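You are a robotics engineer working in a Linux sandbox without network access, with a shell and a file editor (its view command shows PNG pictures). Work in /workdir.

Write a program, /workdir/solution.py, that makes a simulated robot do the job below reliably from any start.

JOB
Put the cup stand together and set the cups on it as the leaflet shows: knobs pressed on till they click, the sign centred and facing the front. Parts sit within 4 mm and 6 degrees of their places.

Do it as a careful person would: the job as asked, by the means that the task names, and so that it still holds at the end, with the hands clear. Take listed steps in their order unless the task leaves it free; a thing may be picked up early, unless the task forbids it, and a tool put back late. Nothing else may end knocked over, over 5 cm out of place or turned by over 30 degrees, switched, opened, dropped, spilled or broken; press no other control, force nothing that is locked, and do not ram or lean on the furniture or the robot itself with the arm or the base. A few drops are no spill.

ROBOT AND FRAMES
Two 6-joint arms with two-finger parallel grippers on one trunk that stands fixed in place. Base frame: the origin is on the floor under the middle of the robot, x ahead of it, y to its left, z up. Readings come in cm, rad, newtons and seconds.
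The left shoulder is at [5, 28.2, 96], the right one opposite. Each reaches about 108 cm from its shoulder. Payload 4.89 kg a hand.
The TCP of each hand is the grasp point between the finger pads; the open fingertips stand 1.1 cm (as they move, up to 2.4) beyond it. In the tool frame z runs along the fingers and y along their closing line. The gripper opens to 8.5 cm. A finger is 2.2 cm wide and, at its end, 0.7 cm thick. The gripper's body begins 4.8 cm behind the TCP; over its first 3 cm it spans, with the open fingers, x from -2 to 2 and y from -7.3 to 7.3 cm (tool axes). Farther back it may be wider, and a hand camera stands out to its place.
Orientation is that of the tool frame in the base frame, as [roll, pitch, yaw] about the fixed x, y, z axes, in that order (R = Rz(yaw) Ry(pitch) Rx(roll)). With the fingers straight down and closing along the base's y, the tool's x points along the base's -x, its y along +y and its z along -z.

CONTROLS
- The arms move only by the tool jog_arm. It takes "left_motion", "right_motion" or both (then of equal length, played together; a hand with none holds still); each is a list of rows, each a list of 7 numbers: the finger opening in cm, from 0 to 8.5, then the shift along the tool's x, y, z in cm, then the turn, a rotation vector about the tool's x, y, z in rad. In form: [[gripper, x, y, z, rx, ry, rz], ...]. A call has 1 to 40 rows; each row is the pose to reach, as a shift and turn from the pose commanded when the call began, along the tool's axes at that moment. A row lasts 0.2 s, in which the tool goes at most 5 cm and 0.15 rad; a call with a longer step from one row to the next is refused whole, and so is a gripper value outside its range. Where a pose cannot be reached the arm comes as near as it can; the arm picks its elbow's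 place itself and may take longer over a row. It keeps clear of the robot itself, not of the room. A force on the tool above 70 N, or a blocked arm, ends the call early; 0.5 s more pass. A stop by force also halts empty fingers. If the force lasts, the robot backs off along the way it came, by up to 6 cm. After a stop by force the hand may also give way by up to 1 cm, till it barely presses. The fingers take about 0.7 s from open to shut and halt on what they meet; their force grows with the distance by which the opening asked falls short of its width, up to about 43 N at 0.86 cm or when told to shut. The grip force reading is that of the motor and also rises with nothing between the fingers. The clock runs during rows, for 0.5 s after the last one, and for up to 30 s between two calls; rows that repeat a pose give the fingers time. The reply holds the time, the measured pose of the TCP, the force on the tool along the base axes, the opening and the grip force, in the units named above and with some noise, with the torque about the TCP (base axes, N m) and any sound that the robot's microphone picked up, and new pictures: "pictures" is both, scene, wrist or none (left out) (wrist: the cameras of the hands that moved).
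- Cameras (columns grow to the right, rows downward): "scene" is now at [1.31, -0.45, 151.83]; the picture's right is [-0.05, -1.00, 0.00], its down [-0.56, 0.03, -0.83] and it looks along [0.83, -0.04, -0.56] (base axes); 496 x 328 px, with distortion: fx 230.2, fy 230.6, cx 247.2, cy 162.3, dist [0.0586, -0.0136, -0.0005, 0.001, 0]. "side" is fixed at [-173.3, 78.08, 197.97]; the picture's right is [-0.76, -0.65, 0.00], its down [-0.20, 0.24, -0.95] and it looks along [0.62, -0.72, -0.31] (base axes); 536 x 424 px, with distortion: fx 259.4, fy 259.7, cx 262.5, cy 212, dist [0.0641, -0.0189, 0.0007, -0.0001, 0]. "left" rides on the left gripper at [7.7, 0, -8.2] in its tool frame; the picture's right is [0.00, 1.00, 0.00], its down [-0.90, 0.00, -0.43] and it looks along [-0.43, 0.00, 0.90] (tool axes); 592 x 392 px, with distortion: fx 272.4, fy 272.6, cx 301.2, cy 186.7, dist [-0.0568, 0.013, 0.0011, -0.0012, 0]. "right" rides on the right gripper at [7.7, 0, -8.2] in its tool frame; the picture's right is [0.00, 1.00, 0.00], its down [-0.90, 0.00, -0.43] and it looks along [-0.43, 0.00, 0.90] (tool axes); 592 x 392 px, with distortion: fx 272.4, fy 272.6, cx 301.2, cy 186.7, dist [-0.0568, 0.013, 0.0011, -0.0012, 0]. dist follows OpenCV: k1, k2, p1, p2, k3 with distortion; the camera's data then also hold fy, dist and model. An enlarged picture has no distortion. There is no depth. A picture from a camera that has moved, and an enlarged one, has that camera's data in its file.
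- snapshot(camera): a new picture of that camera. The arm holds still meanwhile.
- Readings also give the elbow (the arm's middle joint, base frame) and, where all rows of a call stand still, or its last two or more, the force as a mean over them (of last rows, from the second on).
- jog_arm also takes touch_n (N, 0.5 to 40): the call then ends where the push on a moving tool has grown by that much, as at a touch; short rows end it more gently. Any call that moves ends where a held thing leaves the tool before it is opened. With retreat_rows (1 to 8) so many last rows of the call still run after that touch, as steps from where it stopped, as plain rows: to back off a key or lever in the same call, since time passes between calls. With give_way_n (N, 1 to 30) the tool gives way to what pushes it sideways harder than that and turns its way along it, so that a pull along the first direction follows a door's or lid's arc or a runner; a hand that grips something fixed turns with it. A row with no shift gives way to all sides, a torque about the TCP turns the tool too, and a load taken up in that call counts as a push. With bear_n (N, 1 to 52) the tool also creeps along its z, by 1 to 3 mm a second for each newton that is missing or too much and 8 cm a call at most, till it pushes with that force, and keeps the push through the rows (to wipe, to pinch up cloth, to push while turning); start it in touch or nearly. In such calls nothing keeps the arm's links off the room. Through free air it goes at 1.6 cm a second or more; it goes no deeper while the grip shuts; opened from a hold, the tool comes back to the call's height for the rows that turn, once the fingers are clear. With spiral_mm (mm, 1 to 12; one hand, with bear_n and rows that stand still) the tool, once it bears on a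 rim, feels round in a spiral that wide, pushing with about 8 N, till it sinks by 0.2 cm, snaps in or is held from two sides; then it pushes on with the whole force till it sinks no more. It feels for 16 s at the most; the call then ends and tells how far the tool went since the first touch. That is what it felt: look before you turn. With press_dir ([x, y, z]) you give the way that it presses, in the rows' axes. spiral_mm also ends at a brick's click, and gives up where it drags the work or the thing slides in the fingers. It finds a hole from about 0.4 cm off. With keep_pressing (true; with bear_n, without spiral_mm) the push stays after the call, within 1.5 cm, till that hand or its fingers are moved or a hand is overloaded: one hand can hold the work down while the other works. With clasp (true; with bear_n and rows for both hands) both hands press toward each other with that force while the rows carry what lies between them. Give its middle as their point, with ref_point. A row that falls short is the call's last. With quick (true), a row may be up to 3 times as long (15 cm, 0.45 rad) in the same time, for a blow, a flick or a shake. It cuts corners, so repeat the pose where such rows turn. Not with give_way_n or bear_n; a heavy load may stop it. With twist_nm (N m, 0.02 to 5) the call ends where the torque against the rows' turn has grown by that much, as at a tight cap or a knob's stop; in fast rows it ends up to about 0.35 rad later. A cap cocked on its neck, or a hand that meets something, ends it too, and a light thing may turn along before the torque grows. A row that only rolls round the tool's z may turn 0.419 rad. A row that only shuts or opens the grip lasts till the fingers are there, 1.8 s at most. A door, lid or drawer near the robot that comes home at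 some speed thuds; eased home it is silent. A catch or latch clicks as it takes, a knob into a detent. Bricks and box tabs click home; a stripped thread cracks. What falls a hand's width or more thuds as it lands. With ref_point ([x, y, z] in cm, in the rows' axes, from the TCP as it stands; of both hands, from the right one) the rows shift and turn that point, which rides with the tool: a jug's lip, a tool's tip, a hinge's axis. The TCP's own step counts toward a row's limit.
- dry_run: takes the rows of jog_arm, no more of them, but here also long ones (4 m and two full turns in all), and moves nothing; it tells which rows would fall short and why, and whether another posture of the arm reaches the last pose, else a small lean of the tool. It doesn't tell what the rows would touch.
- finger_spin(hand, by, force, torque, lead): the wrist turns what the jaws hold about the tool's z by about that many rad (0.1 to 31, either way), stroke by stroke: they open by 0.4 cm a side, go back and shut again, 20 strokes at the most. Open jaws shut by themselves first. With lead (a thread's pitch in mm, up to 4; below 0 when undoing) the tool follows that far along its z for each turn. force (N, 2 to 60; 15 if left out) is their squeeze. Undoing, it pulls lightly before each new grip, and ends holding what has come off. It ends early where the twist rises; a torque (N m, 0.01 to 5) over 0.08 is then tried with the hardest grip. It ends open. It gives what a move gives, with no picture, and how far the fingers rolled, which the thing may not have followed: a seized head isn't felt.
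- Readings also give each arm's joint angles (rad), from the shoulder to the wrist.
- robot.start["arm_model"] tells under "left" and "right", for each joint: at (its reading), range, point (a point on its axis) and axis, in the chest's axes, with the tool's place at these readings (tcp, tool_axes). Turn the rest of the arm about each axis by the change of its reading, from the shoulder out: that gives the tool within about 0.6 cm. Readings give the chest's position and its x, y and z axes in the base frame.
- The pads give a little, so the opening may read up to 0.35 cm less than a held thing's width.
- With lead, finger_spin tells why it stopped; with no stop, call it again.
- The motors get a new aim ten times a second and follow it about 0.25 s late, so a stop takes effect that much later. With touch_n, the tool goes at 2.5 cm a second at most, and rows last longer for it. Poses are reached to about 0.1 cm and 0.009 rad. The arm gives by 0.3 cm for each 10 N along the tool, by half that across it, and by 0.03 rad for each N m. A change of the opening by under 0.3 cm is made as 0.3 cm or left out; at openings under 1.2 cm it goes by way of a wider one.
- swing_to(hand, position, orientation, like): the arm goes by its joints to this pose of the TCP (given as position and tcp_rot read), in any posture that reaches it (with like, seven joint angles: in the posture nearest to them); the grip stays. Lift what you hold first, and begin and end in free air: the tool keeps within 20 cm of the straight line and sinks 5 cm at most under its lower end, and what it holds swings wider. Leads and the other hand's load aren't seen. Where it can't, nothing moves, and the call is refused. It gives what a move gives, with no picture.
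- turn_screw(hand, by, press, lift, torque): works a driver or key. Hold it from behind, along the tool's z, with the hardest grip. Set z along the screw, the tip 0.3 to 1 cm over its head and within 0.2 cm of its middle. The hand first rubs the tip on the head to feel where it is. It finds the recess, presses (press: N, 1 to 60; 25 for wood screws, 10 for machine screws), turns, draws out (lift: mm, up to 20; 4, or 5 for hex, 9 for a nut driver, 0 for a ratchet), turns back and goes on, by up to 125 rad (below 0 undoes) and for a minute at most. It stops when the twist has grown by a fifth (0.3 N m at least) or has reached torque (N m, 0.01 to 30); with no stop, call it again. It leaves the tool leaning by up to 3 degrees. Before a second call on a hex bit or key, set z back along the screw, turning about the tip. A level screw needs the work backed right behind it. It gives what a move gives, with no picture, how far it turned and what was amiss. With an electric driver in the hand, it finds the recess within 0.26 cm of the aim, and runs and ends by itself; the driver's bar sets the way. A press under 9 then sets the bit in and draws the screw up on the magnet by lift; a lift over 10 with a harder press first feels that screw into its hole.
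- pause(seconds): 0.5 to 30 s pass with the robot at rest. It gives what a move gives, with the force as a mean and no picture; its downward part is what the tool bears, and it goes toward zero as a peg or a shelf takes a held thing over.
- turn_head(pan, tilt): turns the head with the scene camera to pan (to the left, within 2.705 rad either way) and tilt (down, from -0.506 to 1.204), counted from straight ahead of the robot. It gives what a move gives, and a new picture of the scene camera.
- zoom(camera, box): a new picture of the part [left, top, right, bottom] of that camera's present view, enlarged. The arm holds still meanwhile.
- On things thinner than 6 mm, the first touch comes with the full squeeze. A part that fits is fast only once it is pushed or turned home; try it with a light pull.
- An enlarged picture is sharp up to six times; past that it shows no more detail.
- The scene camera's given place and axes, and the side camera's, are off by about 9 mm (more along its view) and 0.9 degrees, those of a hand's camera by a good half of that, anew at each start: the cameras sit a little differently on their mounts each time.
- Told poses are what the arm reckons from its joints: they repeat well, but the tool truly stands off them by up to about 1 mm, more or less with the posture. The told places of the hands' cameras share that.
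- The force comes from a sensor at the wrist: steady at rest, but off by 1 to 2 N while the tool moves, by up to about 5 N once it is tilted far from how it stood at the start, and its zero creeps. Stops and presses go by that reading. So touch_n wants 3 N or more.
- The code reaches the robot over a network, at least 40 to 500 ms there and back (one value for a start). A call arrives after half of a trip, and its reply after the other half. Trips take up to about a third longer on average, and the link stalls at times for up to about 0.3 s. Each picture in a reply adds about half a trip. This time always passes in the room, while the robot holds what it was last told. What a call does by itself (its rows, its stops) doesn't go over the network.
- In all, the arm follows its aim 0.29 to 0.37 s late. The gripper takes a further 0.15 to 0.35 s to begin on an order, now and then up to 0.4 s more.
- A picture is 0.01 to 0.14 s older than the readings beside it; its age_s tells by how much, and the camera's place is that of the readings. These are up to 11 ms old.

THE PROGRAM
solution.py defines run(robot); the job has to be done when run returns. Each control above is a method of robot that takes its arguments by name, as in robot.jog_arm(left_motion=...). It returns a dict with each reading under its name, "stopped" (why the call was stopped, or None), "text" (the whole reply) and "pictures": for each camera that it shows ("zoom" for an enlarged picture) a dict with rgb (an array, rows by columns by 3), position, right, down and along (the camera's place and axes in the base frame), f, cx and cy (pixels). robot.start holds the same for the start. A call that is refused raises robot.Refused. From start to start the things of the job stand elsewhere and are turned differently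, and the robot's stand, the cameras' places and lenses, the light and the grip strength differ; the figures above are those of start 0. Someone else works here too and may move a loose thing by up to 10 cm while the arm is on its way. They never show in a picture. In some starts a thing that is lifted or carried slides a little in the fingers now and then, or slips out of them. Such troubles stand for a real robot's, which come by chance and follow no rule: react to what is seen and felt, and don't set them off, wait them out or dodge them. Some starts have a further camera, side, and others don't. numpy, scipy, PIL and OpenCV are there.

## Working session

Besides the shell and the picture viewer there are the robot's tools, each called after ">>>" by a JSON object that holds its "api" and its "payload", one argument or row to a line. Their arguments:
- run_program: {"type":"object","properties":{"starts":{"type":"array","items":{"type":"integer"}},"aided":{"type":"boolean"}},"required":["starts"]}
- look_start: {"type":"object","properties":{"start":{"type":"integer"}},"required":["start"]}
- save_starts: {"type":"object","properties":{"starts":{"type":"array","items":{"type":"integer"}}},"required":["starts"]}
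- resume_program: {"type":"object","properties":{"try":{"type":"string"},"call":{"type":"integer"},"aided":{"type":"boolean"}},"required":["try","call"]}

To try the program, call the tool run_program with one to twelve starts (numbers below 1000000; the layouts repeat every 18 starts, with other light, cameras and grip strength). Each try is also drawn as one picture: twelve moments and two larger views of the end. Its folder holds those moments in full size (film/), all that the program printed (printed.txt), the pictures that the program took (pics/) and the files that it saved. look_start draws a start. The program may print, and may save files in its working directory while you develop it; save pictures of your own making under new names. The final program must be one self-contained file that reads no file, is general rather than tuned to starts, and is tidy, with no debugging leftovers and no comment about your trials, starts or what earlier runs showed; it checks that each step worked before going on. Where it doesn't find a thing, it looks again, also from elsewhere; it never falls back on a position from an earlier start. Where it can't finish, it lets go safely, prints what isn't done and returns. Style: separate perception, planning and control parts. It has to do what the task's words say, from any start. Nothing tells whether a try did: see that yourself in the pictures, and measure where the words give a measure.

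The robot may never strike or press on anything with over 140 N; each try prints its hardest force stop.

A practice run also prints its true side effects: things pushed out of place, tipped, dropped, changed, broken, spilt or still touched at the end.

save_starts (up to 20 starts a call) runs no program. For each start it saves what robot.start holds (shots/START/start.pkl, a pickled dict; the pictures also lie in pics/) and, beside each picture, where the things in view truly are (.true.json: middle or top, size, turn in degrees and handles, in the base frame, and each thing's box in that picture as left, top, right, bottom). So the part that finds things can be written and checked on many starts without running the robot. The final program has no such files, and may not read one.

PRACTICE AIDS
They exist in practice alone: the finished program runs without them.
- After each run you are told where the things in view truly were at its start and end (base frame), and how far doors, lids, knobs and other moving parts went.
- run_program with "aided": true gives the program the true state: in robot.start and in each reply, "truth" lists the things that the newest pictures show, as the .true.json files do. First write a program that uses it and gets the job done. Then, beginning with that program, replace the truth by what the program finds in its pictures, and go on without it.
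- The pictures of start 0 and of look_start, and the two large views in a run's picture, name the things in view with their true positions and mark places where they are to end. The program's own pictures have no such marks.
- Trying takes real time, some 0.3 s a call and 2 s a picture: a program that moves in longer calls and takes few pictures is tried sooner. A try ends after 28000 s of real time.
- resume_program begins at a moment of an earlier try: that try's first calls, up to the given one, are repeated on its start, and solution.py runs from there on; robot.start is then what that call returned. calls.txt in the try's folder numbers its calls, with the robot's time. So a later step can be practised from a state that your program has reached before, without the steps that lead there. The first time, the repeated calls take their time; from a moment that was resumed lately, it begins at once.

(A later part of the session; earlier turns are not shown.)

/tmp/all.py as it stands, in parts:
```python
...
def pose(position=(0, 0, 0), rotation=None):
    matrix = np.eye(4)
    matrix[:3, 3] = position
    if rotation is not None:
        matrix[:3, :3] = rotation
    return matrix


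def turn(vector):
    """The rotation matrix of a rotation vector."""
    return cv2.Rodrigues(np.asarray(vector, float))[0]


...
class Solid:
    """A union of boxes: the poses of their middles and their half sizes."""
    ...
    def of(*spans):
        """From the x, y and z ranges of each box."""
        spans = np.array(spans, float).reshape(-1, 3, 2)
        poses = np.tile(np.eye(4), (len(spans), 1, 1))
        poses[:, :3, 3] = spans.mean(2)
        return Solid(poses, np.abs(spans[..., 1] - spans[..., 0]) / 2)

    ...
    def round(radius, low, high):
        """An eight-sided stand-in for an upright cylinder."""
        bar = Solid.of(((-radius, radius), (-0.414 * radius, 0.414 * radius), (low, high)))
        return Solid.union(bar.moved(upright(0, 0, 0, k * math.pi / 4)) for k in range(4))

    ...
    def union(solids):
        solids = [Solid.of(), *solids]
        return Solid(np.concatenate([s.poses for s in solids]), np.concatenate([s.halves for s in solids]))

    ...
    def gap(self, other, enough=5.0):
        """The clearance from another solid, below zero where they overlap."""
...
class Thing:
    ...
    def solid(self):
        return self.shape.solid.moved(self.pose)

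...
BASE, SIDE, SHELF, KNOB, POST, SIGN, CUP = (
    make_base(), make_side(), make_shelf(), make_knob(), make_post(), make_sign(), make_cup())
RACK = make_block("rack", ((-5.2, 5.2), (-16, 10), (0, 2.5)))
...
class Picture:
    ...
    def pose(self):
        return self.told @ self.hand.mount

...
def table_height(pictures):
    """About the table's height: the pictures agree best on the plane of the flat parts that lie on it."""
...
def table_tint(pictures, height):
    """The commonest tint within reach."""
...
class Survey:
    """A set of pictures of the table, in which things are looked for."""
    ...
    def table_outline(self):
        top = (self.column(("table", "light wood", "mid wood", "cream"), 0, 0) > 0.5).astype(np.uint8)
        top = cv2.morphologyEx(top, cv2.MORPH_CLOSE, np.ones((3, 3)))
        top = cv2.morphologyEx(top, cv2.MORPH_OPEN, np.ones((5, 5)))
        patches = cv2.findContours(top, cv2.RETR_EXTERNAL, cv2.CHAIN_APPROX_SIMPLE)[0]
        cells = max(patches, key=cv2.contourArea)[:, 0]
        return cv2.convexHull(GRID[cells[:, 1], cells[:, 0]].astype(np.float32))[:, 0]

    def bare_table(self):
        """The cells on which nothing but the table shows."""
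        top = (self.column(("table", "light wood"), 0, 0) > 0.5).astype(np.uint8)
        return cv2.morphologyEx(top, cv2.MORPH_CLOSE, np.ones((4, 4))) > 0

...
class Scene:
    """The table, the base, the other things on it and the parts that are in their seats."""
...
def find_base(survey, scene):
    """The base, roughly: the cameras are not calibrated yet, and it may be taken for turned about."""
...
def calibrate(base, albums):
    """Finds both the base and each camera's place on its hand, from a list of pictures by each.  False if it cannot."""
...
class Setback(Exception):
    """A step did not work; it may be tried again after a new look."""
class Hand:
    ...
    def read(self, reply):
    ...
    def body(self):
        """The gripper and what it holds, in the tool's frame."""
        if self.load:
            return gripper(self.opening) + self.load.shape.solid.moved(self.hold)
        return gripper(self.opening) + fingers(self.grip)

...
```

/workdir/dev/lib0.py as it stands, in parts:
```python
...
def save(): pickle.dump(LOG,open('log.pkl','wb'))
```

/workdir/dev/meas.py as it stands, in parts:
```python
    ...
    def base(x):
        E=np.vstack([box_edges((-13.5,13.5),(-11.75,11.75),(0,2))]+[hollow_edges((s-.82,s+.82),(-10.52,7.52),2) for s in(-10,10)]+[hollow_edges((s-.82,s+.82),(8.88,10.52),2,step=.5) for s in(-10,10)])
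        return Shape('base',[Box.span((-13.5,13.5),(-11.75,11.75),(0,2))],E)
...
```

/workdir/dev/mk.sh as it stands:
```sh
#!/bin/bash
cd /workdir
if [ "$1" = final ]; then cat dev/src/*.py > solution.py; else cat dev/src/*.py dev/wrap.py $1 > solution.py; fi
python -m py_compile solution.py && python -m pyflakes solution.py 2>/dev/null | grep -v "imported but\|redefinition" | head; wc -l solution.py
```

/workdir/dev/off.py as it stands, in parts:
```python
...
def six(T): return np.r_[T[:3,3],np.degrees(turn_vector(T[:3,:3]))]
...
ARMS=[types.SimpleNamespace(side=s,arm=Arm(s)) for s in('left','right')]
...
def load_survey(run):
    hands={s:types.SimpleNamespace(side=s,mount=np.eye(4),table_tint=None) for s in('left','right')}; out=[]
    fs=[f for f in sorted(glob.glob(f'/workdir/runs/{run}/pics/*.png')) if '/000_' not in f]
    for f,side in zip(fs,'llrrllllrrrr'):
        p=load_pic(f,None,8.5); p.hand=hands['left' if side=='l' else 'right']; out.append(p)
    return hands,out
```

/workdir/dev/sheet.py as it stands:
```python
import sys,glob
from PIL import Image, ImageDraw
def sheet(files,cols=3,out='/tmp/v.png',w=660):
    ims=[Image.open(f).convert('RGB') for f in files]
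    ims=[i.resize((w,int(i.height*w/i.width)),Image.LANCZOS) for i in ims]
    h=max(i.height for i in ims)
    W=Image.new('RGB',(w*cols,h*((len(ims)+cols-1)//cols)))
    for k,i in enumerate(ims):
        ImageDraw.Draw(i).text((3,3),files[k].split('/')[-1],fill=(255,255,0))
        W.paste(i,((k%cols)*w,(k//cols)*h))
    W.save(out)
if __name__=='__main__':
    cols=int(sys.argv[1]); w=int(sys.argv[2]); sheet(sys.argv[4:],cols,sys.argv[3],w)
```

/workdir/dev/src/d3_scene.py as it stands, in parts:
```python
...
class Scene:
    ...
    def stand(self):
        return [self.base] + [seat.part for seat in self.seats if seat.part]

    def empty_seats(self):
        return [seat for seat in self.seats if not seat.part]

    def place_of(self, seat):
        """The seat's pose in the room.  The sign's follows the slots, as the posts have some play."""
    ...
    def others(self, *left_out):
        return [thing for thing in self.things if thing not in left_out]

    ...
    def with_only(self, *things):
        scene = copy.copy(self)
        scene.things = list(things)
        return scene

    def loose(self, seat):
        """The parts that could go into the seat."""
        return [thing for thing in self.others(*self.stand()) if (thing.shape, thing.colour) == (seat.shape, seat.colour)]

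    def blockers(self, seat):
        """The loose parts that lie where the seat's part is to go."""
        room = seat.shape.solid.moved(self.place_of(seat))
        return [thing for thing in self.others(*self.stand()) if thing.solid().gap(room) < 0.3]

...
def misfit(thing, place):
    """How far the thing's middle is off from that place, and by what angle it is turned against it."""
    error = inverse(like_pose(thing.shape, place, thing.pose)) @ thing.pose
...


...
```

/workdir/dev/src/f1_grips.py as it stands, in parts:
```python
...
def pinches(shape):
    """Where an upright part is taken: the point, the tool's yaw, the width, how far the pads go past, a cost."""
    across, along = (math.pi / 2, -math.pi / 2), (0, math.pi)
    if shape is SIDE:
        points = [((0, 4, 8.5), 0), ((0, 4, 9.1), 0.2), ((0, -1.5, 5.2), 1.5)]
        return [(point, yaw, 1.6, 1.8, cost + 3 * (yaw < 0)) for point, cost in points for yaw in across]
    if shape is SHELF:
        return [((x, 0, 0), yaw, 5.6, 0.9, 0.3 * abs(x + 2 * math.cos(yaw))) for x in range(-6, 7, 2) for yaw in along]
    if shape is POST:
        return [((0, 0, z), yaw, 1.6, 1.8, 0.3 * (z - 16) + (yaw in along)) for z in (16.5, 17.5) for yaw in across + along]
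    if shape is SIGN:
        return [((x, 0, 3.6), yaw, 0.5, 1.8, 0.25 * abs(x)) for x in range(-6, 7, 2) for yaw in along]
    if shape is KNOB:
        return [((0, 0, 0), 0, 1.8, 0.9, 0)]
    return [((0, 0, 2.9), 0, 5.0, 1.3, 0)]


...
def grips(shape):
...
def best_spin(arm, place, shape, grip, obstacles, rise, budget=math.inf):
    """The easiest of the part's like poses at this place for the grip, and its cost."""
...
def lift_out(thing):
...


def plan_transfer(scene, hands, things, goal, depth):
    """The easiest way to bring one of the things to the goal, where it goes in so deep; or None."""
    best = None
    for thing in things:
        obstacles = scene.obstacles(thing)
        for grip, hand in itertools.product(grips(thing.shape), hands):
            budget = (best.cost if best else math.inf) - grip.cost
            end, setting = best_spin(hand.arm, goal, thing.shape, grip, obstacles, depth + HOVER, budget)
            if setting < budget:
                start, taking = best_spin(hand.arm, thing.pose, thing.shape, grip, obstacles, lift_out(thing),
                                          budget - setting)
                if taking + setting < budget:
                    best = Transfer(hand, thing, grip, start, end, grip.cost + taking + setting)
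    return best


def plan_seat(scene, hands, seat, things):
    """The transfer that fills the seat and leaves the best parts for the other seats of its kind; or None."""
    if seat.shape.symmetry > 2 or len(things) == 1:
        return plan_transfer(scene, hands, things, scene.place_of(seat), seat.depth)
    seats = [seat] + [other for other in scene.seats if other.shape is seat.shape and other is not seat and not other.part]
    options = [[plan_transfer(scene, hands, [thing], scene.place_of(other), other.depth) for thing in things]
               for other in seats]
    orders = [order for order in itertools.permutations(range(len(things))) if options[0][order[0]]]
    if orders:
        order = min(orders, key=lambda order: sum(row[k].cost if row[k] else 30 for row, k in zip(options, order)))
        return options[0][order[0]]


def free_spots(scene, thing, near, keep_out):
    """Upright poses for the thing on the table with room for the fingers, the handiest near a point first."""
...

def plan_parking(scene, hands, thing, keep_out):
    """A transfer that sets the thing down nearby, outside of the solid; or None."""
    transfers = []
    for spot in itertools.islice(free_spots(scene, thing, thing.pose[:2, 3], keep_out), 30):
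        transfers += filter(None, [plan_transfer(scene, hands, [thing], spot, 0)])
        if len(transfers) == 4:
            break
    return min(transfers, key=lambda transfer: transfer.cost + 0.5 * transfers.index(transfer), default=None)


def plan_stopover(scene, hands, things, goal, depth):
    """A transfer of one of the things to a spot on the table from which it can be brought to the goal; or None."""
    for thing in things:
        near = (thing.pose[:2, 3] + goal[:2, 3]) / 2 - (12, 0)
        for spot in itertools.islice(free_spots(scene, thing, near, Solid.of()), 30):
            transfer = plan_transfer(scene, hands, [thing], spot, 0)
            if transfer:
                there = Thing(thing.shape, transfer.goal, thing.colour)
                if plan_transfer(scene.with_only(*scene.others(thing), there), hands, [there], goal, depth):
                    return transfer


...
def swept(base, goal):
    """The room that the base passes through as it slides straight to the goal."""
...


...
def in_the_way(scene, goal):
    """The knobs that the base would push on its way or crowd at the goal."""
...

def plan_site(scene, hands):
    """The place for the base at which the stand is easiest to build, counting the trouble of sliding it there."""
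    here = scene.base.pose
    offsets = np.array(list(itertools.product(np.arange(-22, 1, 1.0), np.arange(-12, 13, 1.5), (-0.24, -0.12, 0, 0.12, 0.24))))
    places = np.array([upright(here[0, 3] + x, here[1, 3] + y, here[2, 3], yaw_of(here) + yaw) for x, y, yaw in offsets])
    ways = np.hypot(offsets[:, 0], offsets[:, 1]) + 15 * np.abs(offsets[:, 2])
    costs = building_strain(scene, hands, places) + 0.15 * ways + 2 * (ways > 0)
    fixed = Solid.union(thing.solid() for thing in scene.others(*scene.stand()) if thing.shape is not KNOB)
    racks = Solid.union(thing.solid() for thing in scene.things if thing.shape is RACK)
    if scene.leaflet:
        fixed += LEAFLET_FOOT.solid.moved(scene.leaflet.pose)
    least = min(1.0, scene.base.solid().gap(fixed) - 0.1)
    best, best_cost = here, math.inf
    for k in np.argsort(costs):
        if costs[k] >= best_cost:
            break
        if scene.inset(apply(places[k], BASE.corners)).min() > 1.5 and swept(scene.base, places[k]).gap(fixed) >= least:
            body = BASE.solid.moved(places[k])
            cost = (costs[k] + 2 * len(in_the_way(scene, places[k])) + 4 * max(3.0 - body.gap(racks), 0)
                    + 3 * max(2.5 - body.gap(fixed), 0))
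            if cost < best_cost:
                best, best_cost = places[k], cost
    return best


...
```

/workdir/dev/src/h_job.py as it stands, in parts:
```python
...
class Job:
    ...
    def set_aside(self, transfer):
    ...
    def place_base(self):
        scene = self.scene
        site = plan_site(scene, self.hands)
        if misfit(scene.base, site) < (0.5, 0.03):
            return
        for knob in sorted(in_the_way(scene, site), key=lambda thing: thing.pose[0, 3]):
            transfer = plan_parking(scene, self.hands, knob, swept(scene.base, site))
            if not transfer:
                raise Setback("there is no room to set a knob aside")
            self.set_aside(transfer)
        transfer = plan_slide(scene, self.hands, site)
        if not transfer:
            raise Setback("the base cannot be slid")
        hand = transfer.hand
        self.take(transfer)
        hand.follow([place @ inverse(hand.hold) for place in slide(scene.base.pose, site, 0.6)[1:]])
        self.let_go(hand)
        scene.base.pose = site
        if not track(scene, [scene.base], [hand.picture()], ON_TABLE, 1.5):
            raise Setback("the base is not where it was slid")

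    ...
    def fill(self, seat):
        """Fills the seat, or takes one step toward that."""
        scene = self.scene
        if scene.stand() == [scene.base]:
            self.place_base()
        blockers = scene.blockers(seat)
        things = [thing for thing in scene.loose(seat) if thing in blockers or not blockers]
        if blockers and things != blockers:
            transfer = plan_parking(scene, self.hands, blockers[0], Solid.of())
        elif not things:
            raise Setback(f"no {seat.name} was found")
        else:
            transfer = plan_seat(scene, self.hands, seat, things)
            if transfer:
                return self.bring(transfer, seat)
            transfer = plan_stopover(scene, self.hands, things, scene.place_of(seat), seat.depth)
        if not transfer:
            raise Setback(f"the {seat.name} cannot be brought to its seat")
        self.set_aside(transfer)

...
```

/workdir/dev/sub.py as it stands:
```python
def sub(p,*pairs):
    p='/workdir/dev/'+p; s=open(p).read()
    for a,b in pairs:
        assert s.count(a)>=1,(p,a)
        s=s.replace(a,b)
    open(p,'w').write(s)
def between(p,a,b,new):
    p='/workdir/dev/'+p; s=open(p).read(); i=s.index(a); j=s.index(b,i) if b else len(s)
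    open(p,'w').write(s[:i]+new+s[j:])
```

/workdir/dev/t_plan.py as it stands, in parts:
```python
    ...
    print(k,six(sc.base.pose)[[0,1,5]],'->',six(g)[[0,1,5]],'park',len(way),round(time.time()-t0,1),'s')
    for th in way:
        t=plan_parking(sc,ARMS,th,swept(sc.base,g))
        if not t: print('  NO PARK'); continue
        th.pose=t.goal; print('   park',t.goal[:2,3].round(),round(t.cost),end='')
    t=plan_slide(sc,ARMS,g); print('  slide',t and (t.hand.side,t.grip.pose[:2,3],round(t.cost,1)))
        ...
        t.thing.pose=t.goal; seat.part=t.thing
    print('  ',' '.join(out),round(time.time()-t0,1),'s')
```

View /tmp/v.png

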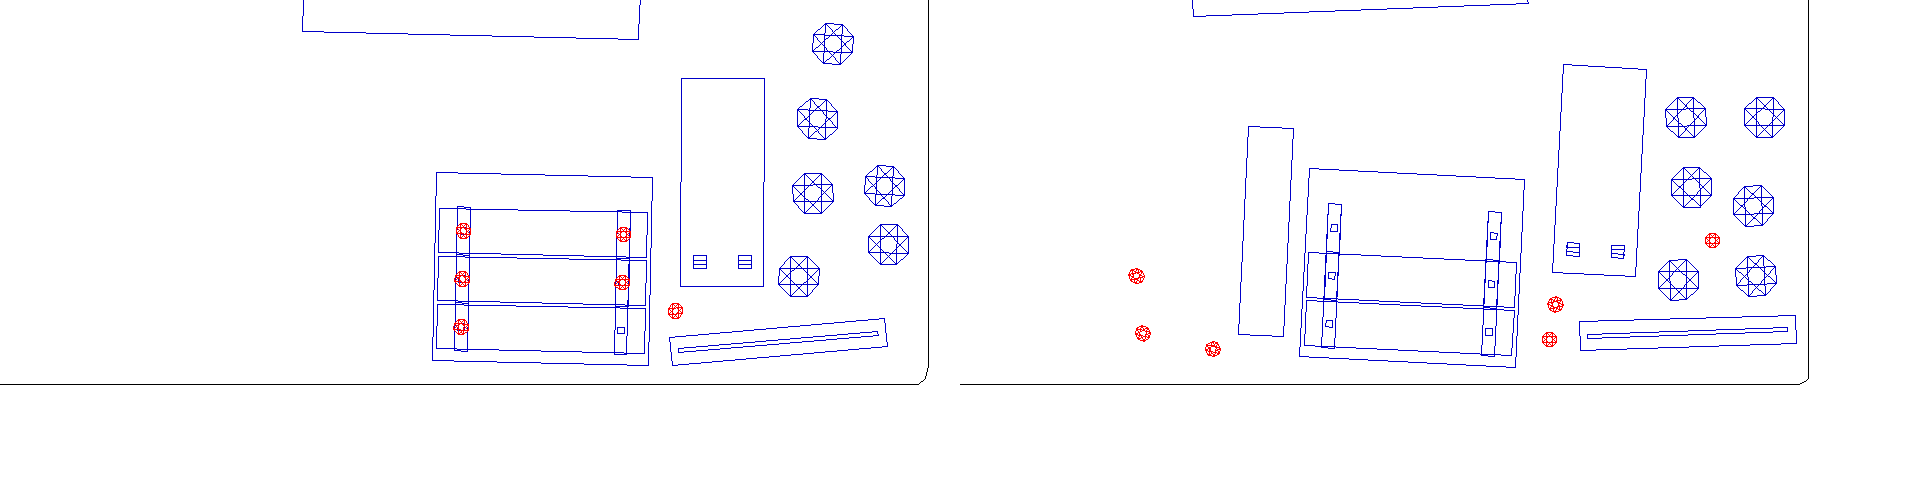

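```bash
cd /workdir/dev; cat > /tmp/e.py <<'E'
exec(open('/workdir/dev/sub.py').read())
sub('src/d3_scene.py',('''    def loose(self, seat):''','''    def foreseen(self, site, seat):
        """The scene as it will be when the base is at the site and it is this seat's turn."""
        earlier = self.seats[:self.seats.index(seat)]
        used_up = {other.shape for other in earlier} - {seat.shape}
        return self.with_only(Thing(BASE, site), *[Thing(other.shape, site @ other.pose) for other in earlier],
                              *[thing for thing in self.others(*self.stand()) if thing.shape not in used_up])

    def loose(self, seat):'''))
sub('src/f1_grips.py',
('''    options = [[plan_transfer(scene, hands, [thing], scene.place_of(other), other.depth) for thing in things]
               for other in seats]
''','''    scenes = [scene] + [scene.foreseen(scene.base.pose, other) for other in seats[1:]]
    options = [[plan_transfer(then, hands, [thing], scene.place_of(other), other.depth) for thing in things]
               for other, then in zip(seats, scenes)]
'''),
('''    seats = [seat] + [other for other in scene.seats if other.shape is seat.shape and other is not seat and not other.part]
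''','''    seats = [other for other in scene.empty_seats() if other.shape is seat.shape]
'''),
('''def plan_transfer(''','''def taking_cost(scene, hands, thing, place):
    """How hard it would be to take the thing from that place."""
    obstacles, best = scene.obstacles(thing), math.inf
    for grip, hand in itertools.product(grips(thing.shape), hands):
        cost = best_spin(hand.arm, place, thing.shape, grip, obstacles, lift_out(thing), best - grip.cost)[1]
        best = min(best, grip.cost + cost)
    return best


def plan_transfer('''))
between('src/f1_grips.py','def plan_parking','def plan_stopover','''def plan_parking(scene, hands, thing, keep_out, later):
    """A transfer that sets the thing down outside of the solid, where it is handy in the later scene; or None."""
    best, best_cost = None, math.inf
    for rank, spot in enumerate(itertools.islice(free_spots(scene, thing, thing.pose[:2, 3], keep_out), 40)):
        cost = 0.3 * rank + taking_cost(later, hands, thing, spot) if 0.3 * rank < best_cost else math.inf
        transfer = cost < best_cost and plan_transfer(scene, hands, [thing], spot, 0)
        if transfer and cost + transfer.cost < best_cost:
            best, best_cost = transfer, cost + transfer.cost
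    return best


''')
between('src/h_job.py','        for knob in sorted(in_the_way','        transfer = plan_slide','''        later = scene.foreseen(site, scene.steps[2][-1])
        for knob in sorted(scene.loose(scene.steps[2][-1]), key=lambda thing: thing.pose[0, 3]):
            if knob in in_the_way(scene, site) or taking_cost(later, self.hands, knob, knob.pose) > 6:
                transfer = plan_parking(scene, self.hands, knob, swept(scene.base, site), later)
                if not transfer:
                    raise Setback("there is no room to set a knob aside")
                self.set_aside(transfer)
        if misfit(scene.base, site) < (0.5, 0.03):
            return
''')
sub('src/h_job.py',('''        site = plan_site(scene, self.hands)
        if misfit(scene.base, site) < (0.5, 0.03):
            return
''','''        site = plan_site(scene, self.hands)
'''),('plan_parking(scene, self.hands, blockers[0], Solid.of())','plan_parking(scene, self.hands, blockers[0], Solid.of(), scene)'))
between('t_plan.py','    for th in way:','        if not t: print','''    later=sc.foreseen(g,sc.steps[2][-1])
    for th in sorted(sc.loose(sc.steps[2][-1]),key=lambda t:t.pose[0,3]):
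        if not(th in way or taking_cost(later,ARMS,th,th.pose)>6): continue
        t=plan_parking(sc,ARMS,th,swept(sc.base,g),later)
''')
sub('t_plan.py',("print('   park',","print(' ',"))
E
python /tmp/e.py && ./mk.sh && (python t_plan.py 100 101 102 104 > /tmp/a.txt & python t_plan.py 105 106 107 108 > /tmp/b.txt; wait; cat /tmp/a.txt /tmp/b.txt | sed 's/np.float64//; s/array//; s/\/[0-9]* / /g')
```

```text
2009 solution.py
100 [ 90.47  -7.75 -98.16] -> [ 78.47  -7.75 -91.28] park 6 10.4 s
  [70. 18.] 1  [ 76. -46.] 1  [68. 10.] 0  [68. 22.] 0  [77. 18.] 1  [74. 38.] 0  slide ('left', ([-12.16,  -8.  ]), (0.9))
   sidR 3/0.3 sidR 1/0.15 sheL 2/0.15 sheL 1/0.0 sheL 3/0.3 knoL 4/0.15 knoR 3/0.0 knoL 3/0.0 knoR 3/0.0 knoL 3/0.0 knoR 4/0.0 posR 3/0.3 posR 1/0.0 sigR 4/0.15 cupR 1/0.0 cupR 2/0.15 cupR 1/0.0 cupR 7/0.6 cupR 1/0.0 cupR 2/0.0 35.7 s
101 [ 83.38  -1.65 -94.11] -> [ 73.38  -1.65 -87.24] park 5 12.7 s
  [66. 32.] 0  [70. 32.] 1  [63. 15.] 0  [75. 33.] 0  [65. 38.] 0  slide ('left', ([-12.16,   0.  ]), (0.1))
   sidR 3/0.3 sidR 0/0.0 sheL 2/0.15 sheL 1/0.0 sheL 1/0.0 knoL 3/0.0 knoR 4/0.0 knoL 3/0.0 knoL 3/0.0 knoL 3/0.0 knoL 7/0.0 posR 3/0.3 posR 0/0.0 sigR 3/0.15 cupR 1/0.0 cupR 1/0.0 cupR 1/0.0 cupR 4/0.3 cupR 1/0.0 cupR 2/0.0 35.2 s
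102 [ 85.96 -12.69 -84.07] -> [ 80.96 -12.69 -90.94] park 2 13.4 s
  [ 65. -12.] 0  [ 65. -26.] 0  slide ('right', ([-12.16,  -4.  ]), (0.6))
   sidR 3/0.3 sidR 0/0.0 sheL 1/0.0 sheR 2/0.15 sheR 2/0.15 knoR 4/0.15 knoR 3/0.0 knoL 3/0.0 knoR 3/0.0 knoR 5/0.0 knoR 3/0.0 posR 3/0.3 posR 1/0.15 sigR 5/0.3 cupR 1/0.0 cupR 2/0.15 cupR 1/0.0 cupR 2/0.15 cupR 1/0.0 cupR 2/0.0 34.9 s
104 [ 94.56   2.04 -86.04] -> [ 78.56   3.54 -92.91] park 6 10.1 s
  [70. 37.] 0  [ 70. -14.] 0  [76. 38.] 0  [ 82. -34.] 0  [68. 28.] 0  [ 75. -18.] 1  slide ('left', ([-12.16,  -8.  ]), (0.9))
   sidR 3/0.45 sidR 2/0.3 sheL 1/0.0 sheL 1/0.0 shelf NONE knoL 3/0.0 knoR 3/0.0 knoL 3/0.0 knoL 3/0.0 knoL 4/0.0 knoR 4/0.15 posL 4/0.45 posR 1/0.15 sigL 6/0.3 cupR 2/0.3 cupR 2/0.3 cupR 1/0.15 cupR 1/0.15 cupR 1/0.0 cupR 2/0.0 38.9 s
105 [ 85.59  -8.71 -90.93] -> [ 77.59  -7.21 -90.93] park 4 12.8 s
  [62. -8.] 0  [ 72. -32.] 0  [69. 28.] 1  [ 62. -22.] 0  [ 62. -16.] 0  slide ('left', ([-12.16,  -4.  ]), (0.5))
   sidR 3/0.3 sidR 1/0.15 sheL 1/0.0 sheL 3/0.0 sheL 2/0.3 knoL 3/0.0 knoR 3/0.0 knoR 3/0.0 knoR 3/0.0 knoL 3/0.0 knoR 3/0.0 posR 3/0.3 posR 0/0.0 sigR 4/0.15 cupR 1/0.0 cupR 2/0.0 cupR 1/0.0 cupR 4/0.3 cupR 1/0.0 cupR 2/0.0 36.8 s
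106 [ 93.14  -7.92 -78.8 ] -> [ 78.14  -7.92 -92.55] park 6 9.5 s
  [69. 13.] 0  [70. 21.] 0  [70.  9.] 1  [ 67. -28.] 0  [70. 35.] 0  [75. 36.] 0  slide ('left', ([-12.16,  -8.  ]), (1.0))
   sidR 3/0.3 sidR 1/0.15 sheL 2/0.15 sheL 1/0.0 sheL 3/0.3 knoL 4/0.15 knoR 3/0.0 knoL 3/0.0 knoR 3/0.0 knoL 3/0.0 knoR 4/0.0 posR 3/0.3 posR 0/0.0 sigR 4/0.15 cupR 1/0.0 cupR 2/0.15 cupR 2/0.0 cupR 9/0.75 cupR 1/0.0 cupR 2/0.0 31.9 s
107 [ 85.43  -2.41 -84.22] -> [ 81.43  -2.41 -91.1 ] park 1 11.7 s
  [64. 12.] 0  slide ('left', ([-12.16,   0.  ]), (0.1))
   sidR 3/0.3 sidR 0/0.0 sheL 2/0.0 sheL 1/0.0 sheL 3/0.15 knoL 4/0.15 knoR 3/0.0 knoL 3/0.0 knoR 3/0.0 knoL 3/0.0 knoR 4/0.0 posL 4/0.45 posR 2/0.15 sigR 8/0.45 cupR 2/0.3 cupR 2/0.3 cupR 1/0.0 cupR 4/0.45 cupR 1/0.0 cupR 2/0.0 29.3 s
108 [ 84.86  -2.93 -95.51] -> [ 78.86  -2.93 -81.76] park 3 12.3 s
  [63. -4.] 0  [65. 24.] 1  [62.  1.] 0  slide ('right', ([12.16,  0.  ]), (0.1))
   sidR 3/0.3 sidR 1/0.15 sheL 1/0.0 sheL 1/0.0 sheL 1/0.15 knoL 3/0.0 knoR 3/0.0 knoL 3/0.0 knoR 3/0.0 knoR 3/0.0 knoR 4/0.0 posR 4/0.45 posR 1/0.15 sigL 5/0.3 cupR 1/0.15 cupR 2/0.0 cupR 1/0.0 cupR 6/0.6 cupR 1/0.0 cupR 1/0.0 30.7 s
```

```bash
cd /workdir/dev; cat > /tmp/e.py <<'E'
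exec(open('/workdir/dev/sub.py').read())
sub('src/f1_grips.py',
('''        return [((x, 0, 0), yaw, 5.6, 0.9, 0.3 * abs(x + 2 * math.cos(yaw))) for x in range(-6, 7, 2) for yaw in along]
''','''        return [((x, 0, 0), yaw, 5.6, 0.9, 0.3 * abs(x + 2 * math.cos(yaw)) + 0.05 * x * x)
                for x in (0, -2, 2, -4.5, 4.5, -8, 8, -11, 11) for yaw in along]
'''),
('''    racks = Solid.union(thing.solid() for thing in scene.things if thing.shape is RACK)
''','''    racks, shelves = (Solid.union(thing.solid() for thing in scene.things if thing.shape is shape) for shape in (RACK, SHELF))
'''),
('''                    + 3 * max(2.5 - body.gap(fixed), 0))''','''                    + 8 * max(3.0 - body.gap(shelves), 0) + 3 * max(2.5 - body.gap(fixed), 0))'''))
E
python /tmp/e.py && ./mk.sh && (python t_plan.py 104 > /tmp/a.txt & python t_plan.py 106 > /tmp/b.txt; wait; cat /tmp/a.txt /tmp/b.txt | sed 's/np.float64//; s/array//; s/\/[0-9]* / /g')
cat > /tmp/t.py <<'E'
exec(open('/workdir/dev/off.py').read())
for run in ('015_start111','015_start110','015_start112','015_start0'):
    hands,P=load_survey(run); pictures=P[:4]
    scene=Scene(table_height(pictures))
    for h in hands.values(): h.table_tint=table_tint([p for p in pictures if p.hand is h],scene.height)
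    sv=Survey(pictures,scene.height); scene.table=sv.table_outline(); scene.base=find_base(sv,scene); t0=time.time()
    print(calibrate(scene.base,[[p for p in P if p.hand is h] for h in hands.values()]),six(scene.base.pose),[six(h.mount) for h in hands.values()],round(time.time()-t0))
    sv=Survey(pictures,73.); Image.fromarray((sv.bare_table()*255).astype(np.uint8)[::-1,::-1]).save(f'/tmp/bare_{run}.png')
E
python /tmp/t.py; python sheet.py 4 400 /tmp/v.png /tmp/bare_*.png
```

```text
2010 solution.py
104 [ 94.56   2.04 -86.04] -> [ 78.56   2.04 -92.91] park 6 12.0 s
  [70. 37.] 0  [ 82. -34.] 0  [76. 38.] 0  [ 70. -14.] 0  [68. 28.] 0  [73. 41.] 1  slide ('left', ([-12.16,  -8.  ]), (0.9))
   sidR 3/0.3 sidR 4/0.45 sheL 1/0.0 sheL 1/0.0 sheL 1/0.0 knoL 3/0.0 knoR 3/0.0 knoL 3/0.0 knoL 3/0.0 knoL 3/0.0 knoR 4/0.0 posL 4/0.45 posR 1/0.15 sigL 6/0.3 cupR 2/0.3 cupR 2/0.3 cupR 1/0.0 cupR 2/0.15 cupR 1/0.0 cupR 2/0.0 34.1 s
106 [ 93.14  -7.92 -78.8 ] -> [ 78.14  -7.92 -92.55] park 6 11.8 s
  [69. 13.] 0  [70. 21.] 0  [70.  9.] 1  [ 67. -28.] 0  [70. 35.] 0  [75. 36.] 0  slide ('left', ([-12.16,  -8.  ]), (1.0))
   sidR 3/0.3 sidR 1/0.15 sheL 2/0.15 sheL 1/0.0 sheL 3/0.3 knoL 4/0.15 knoR 3/0.0 knoL 3/0.0 knoR 3/0.0 knoL 3/0.0 knoR 4/0.0 posR 3/0.3 posR 0/0.0 sigR 4/0.15 cupR 1/0.0 cupR 2/0.15 cupR 2/0.0 cupR 9/0.75 cupR 1/0.0 cupR 2/0.0 34.3 s
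True [ 90.04   3.79  73.01   0.     0.   -89.22] [array([ 0.07,  0.52,  0.61, -0.35, -0.19, -0.05]), array([-0.38, -0.23, -0.8 , -0.3 , -0.48,  0.42])] 2
True [ 87.24 -13.72  72.98  -0.    -0.   -92.07] [array([-0.03, -0.37,  1.1 ,  0.17,  0.11, -0.31]), array([ 0.09, -0.26,  0.27, -0.11,  0.13, -0.11])] 2
True [ 87.63  -2.69  72.93   0.     0.   -81.62] [array([-0.03,  0.42, -0.83,  0.13,  0.93, -0.38]), array([-0.1 ,  0.21, -0.15, -0.06, -0.07, -0.44])] 2
True [ 84.75  -2.89  72.99  -0.    -0.   -95.58] [array([ 0.08,  0.22,  0.47,  0.2 , -0.21, -0.56]), array([-0.38,  0.32, -0.38, -0.01,  0.08,  0.27])] 2
```

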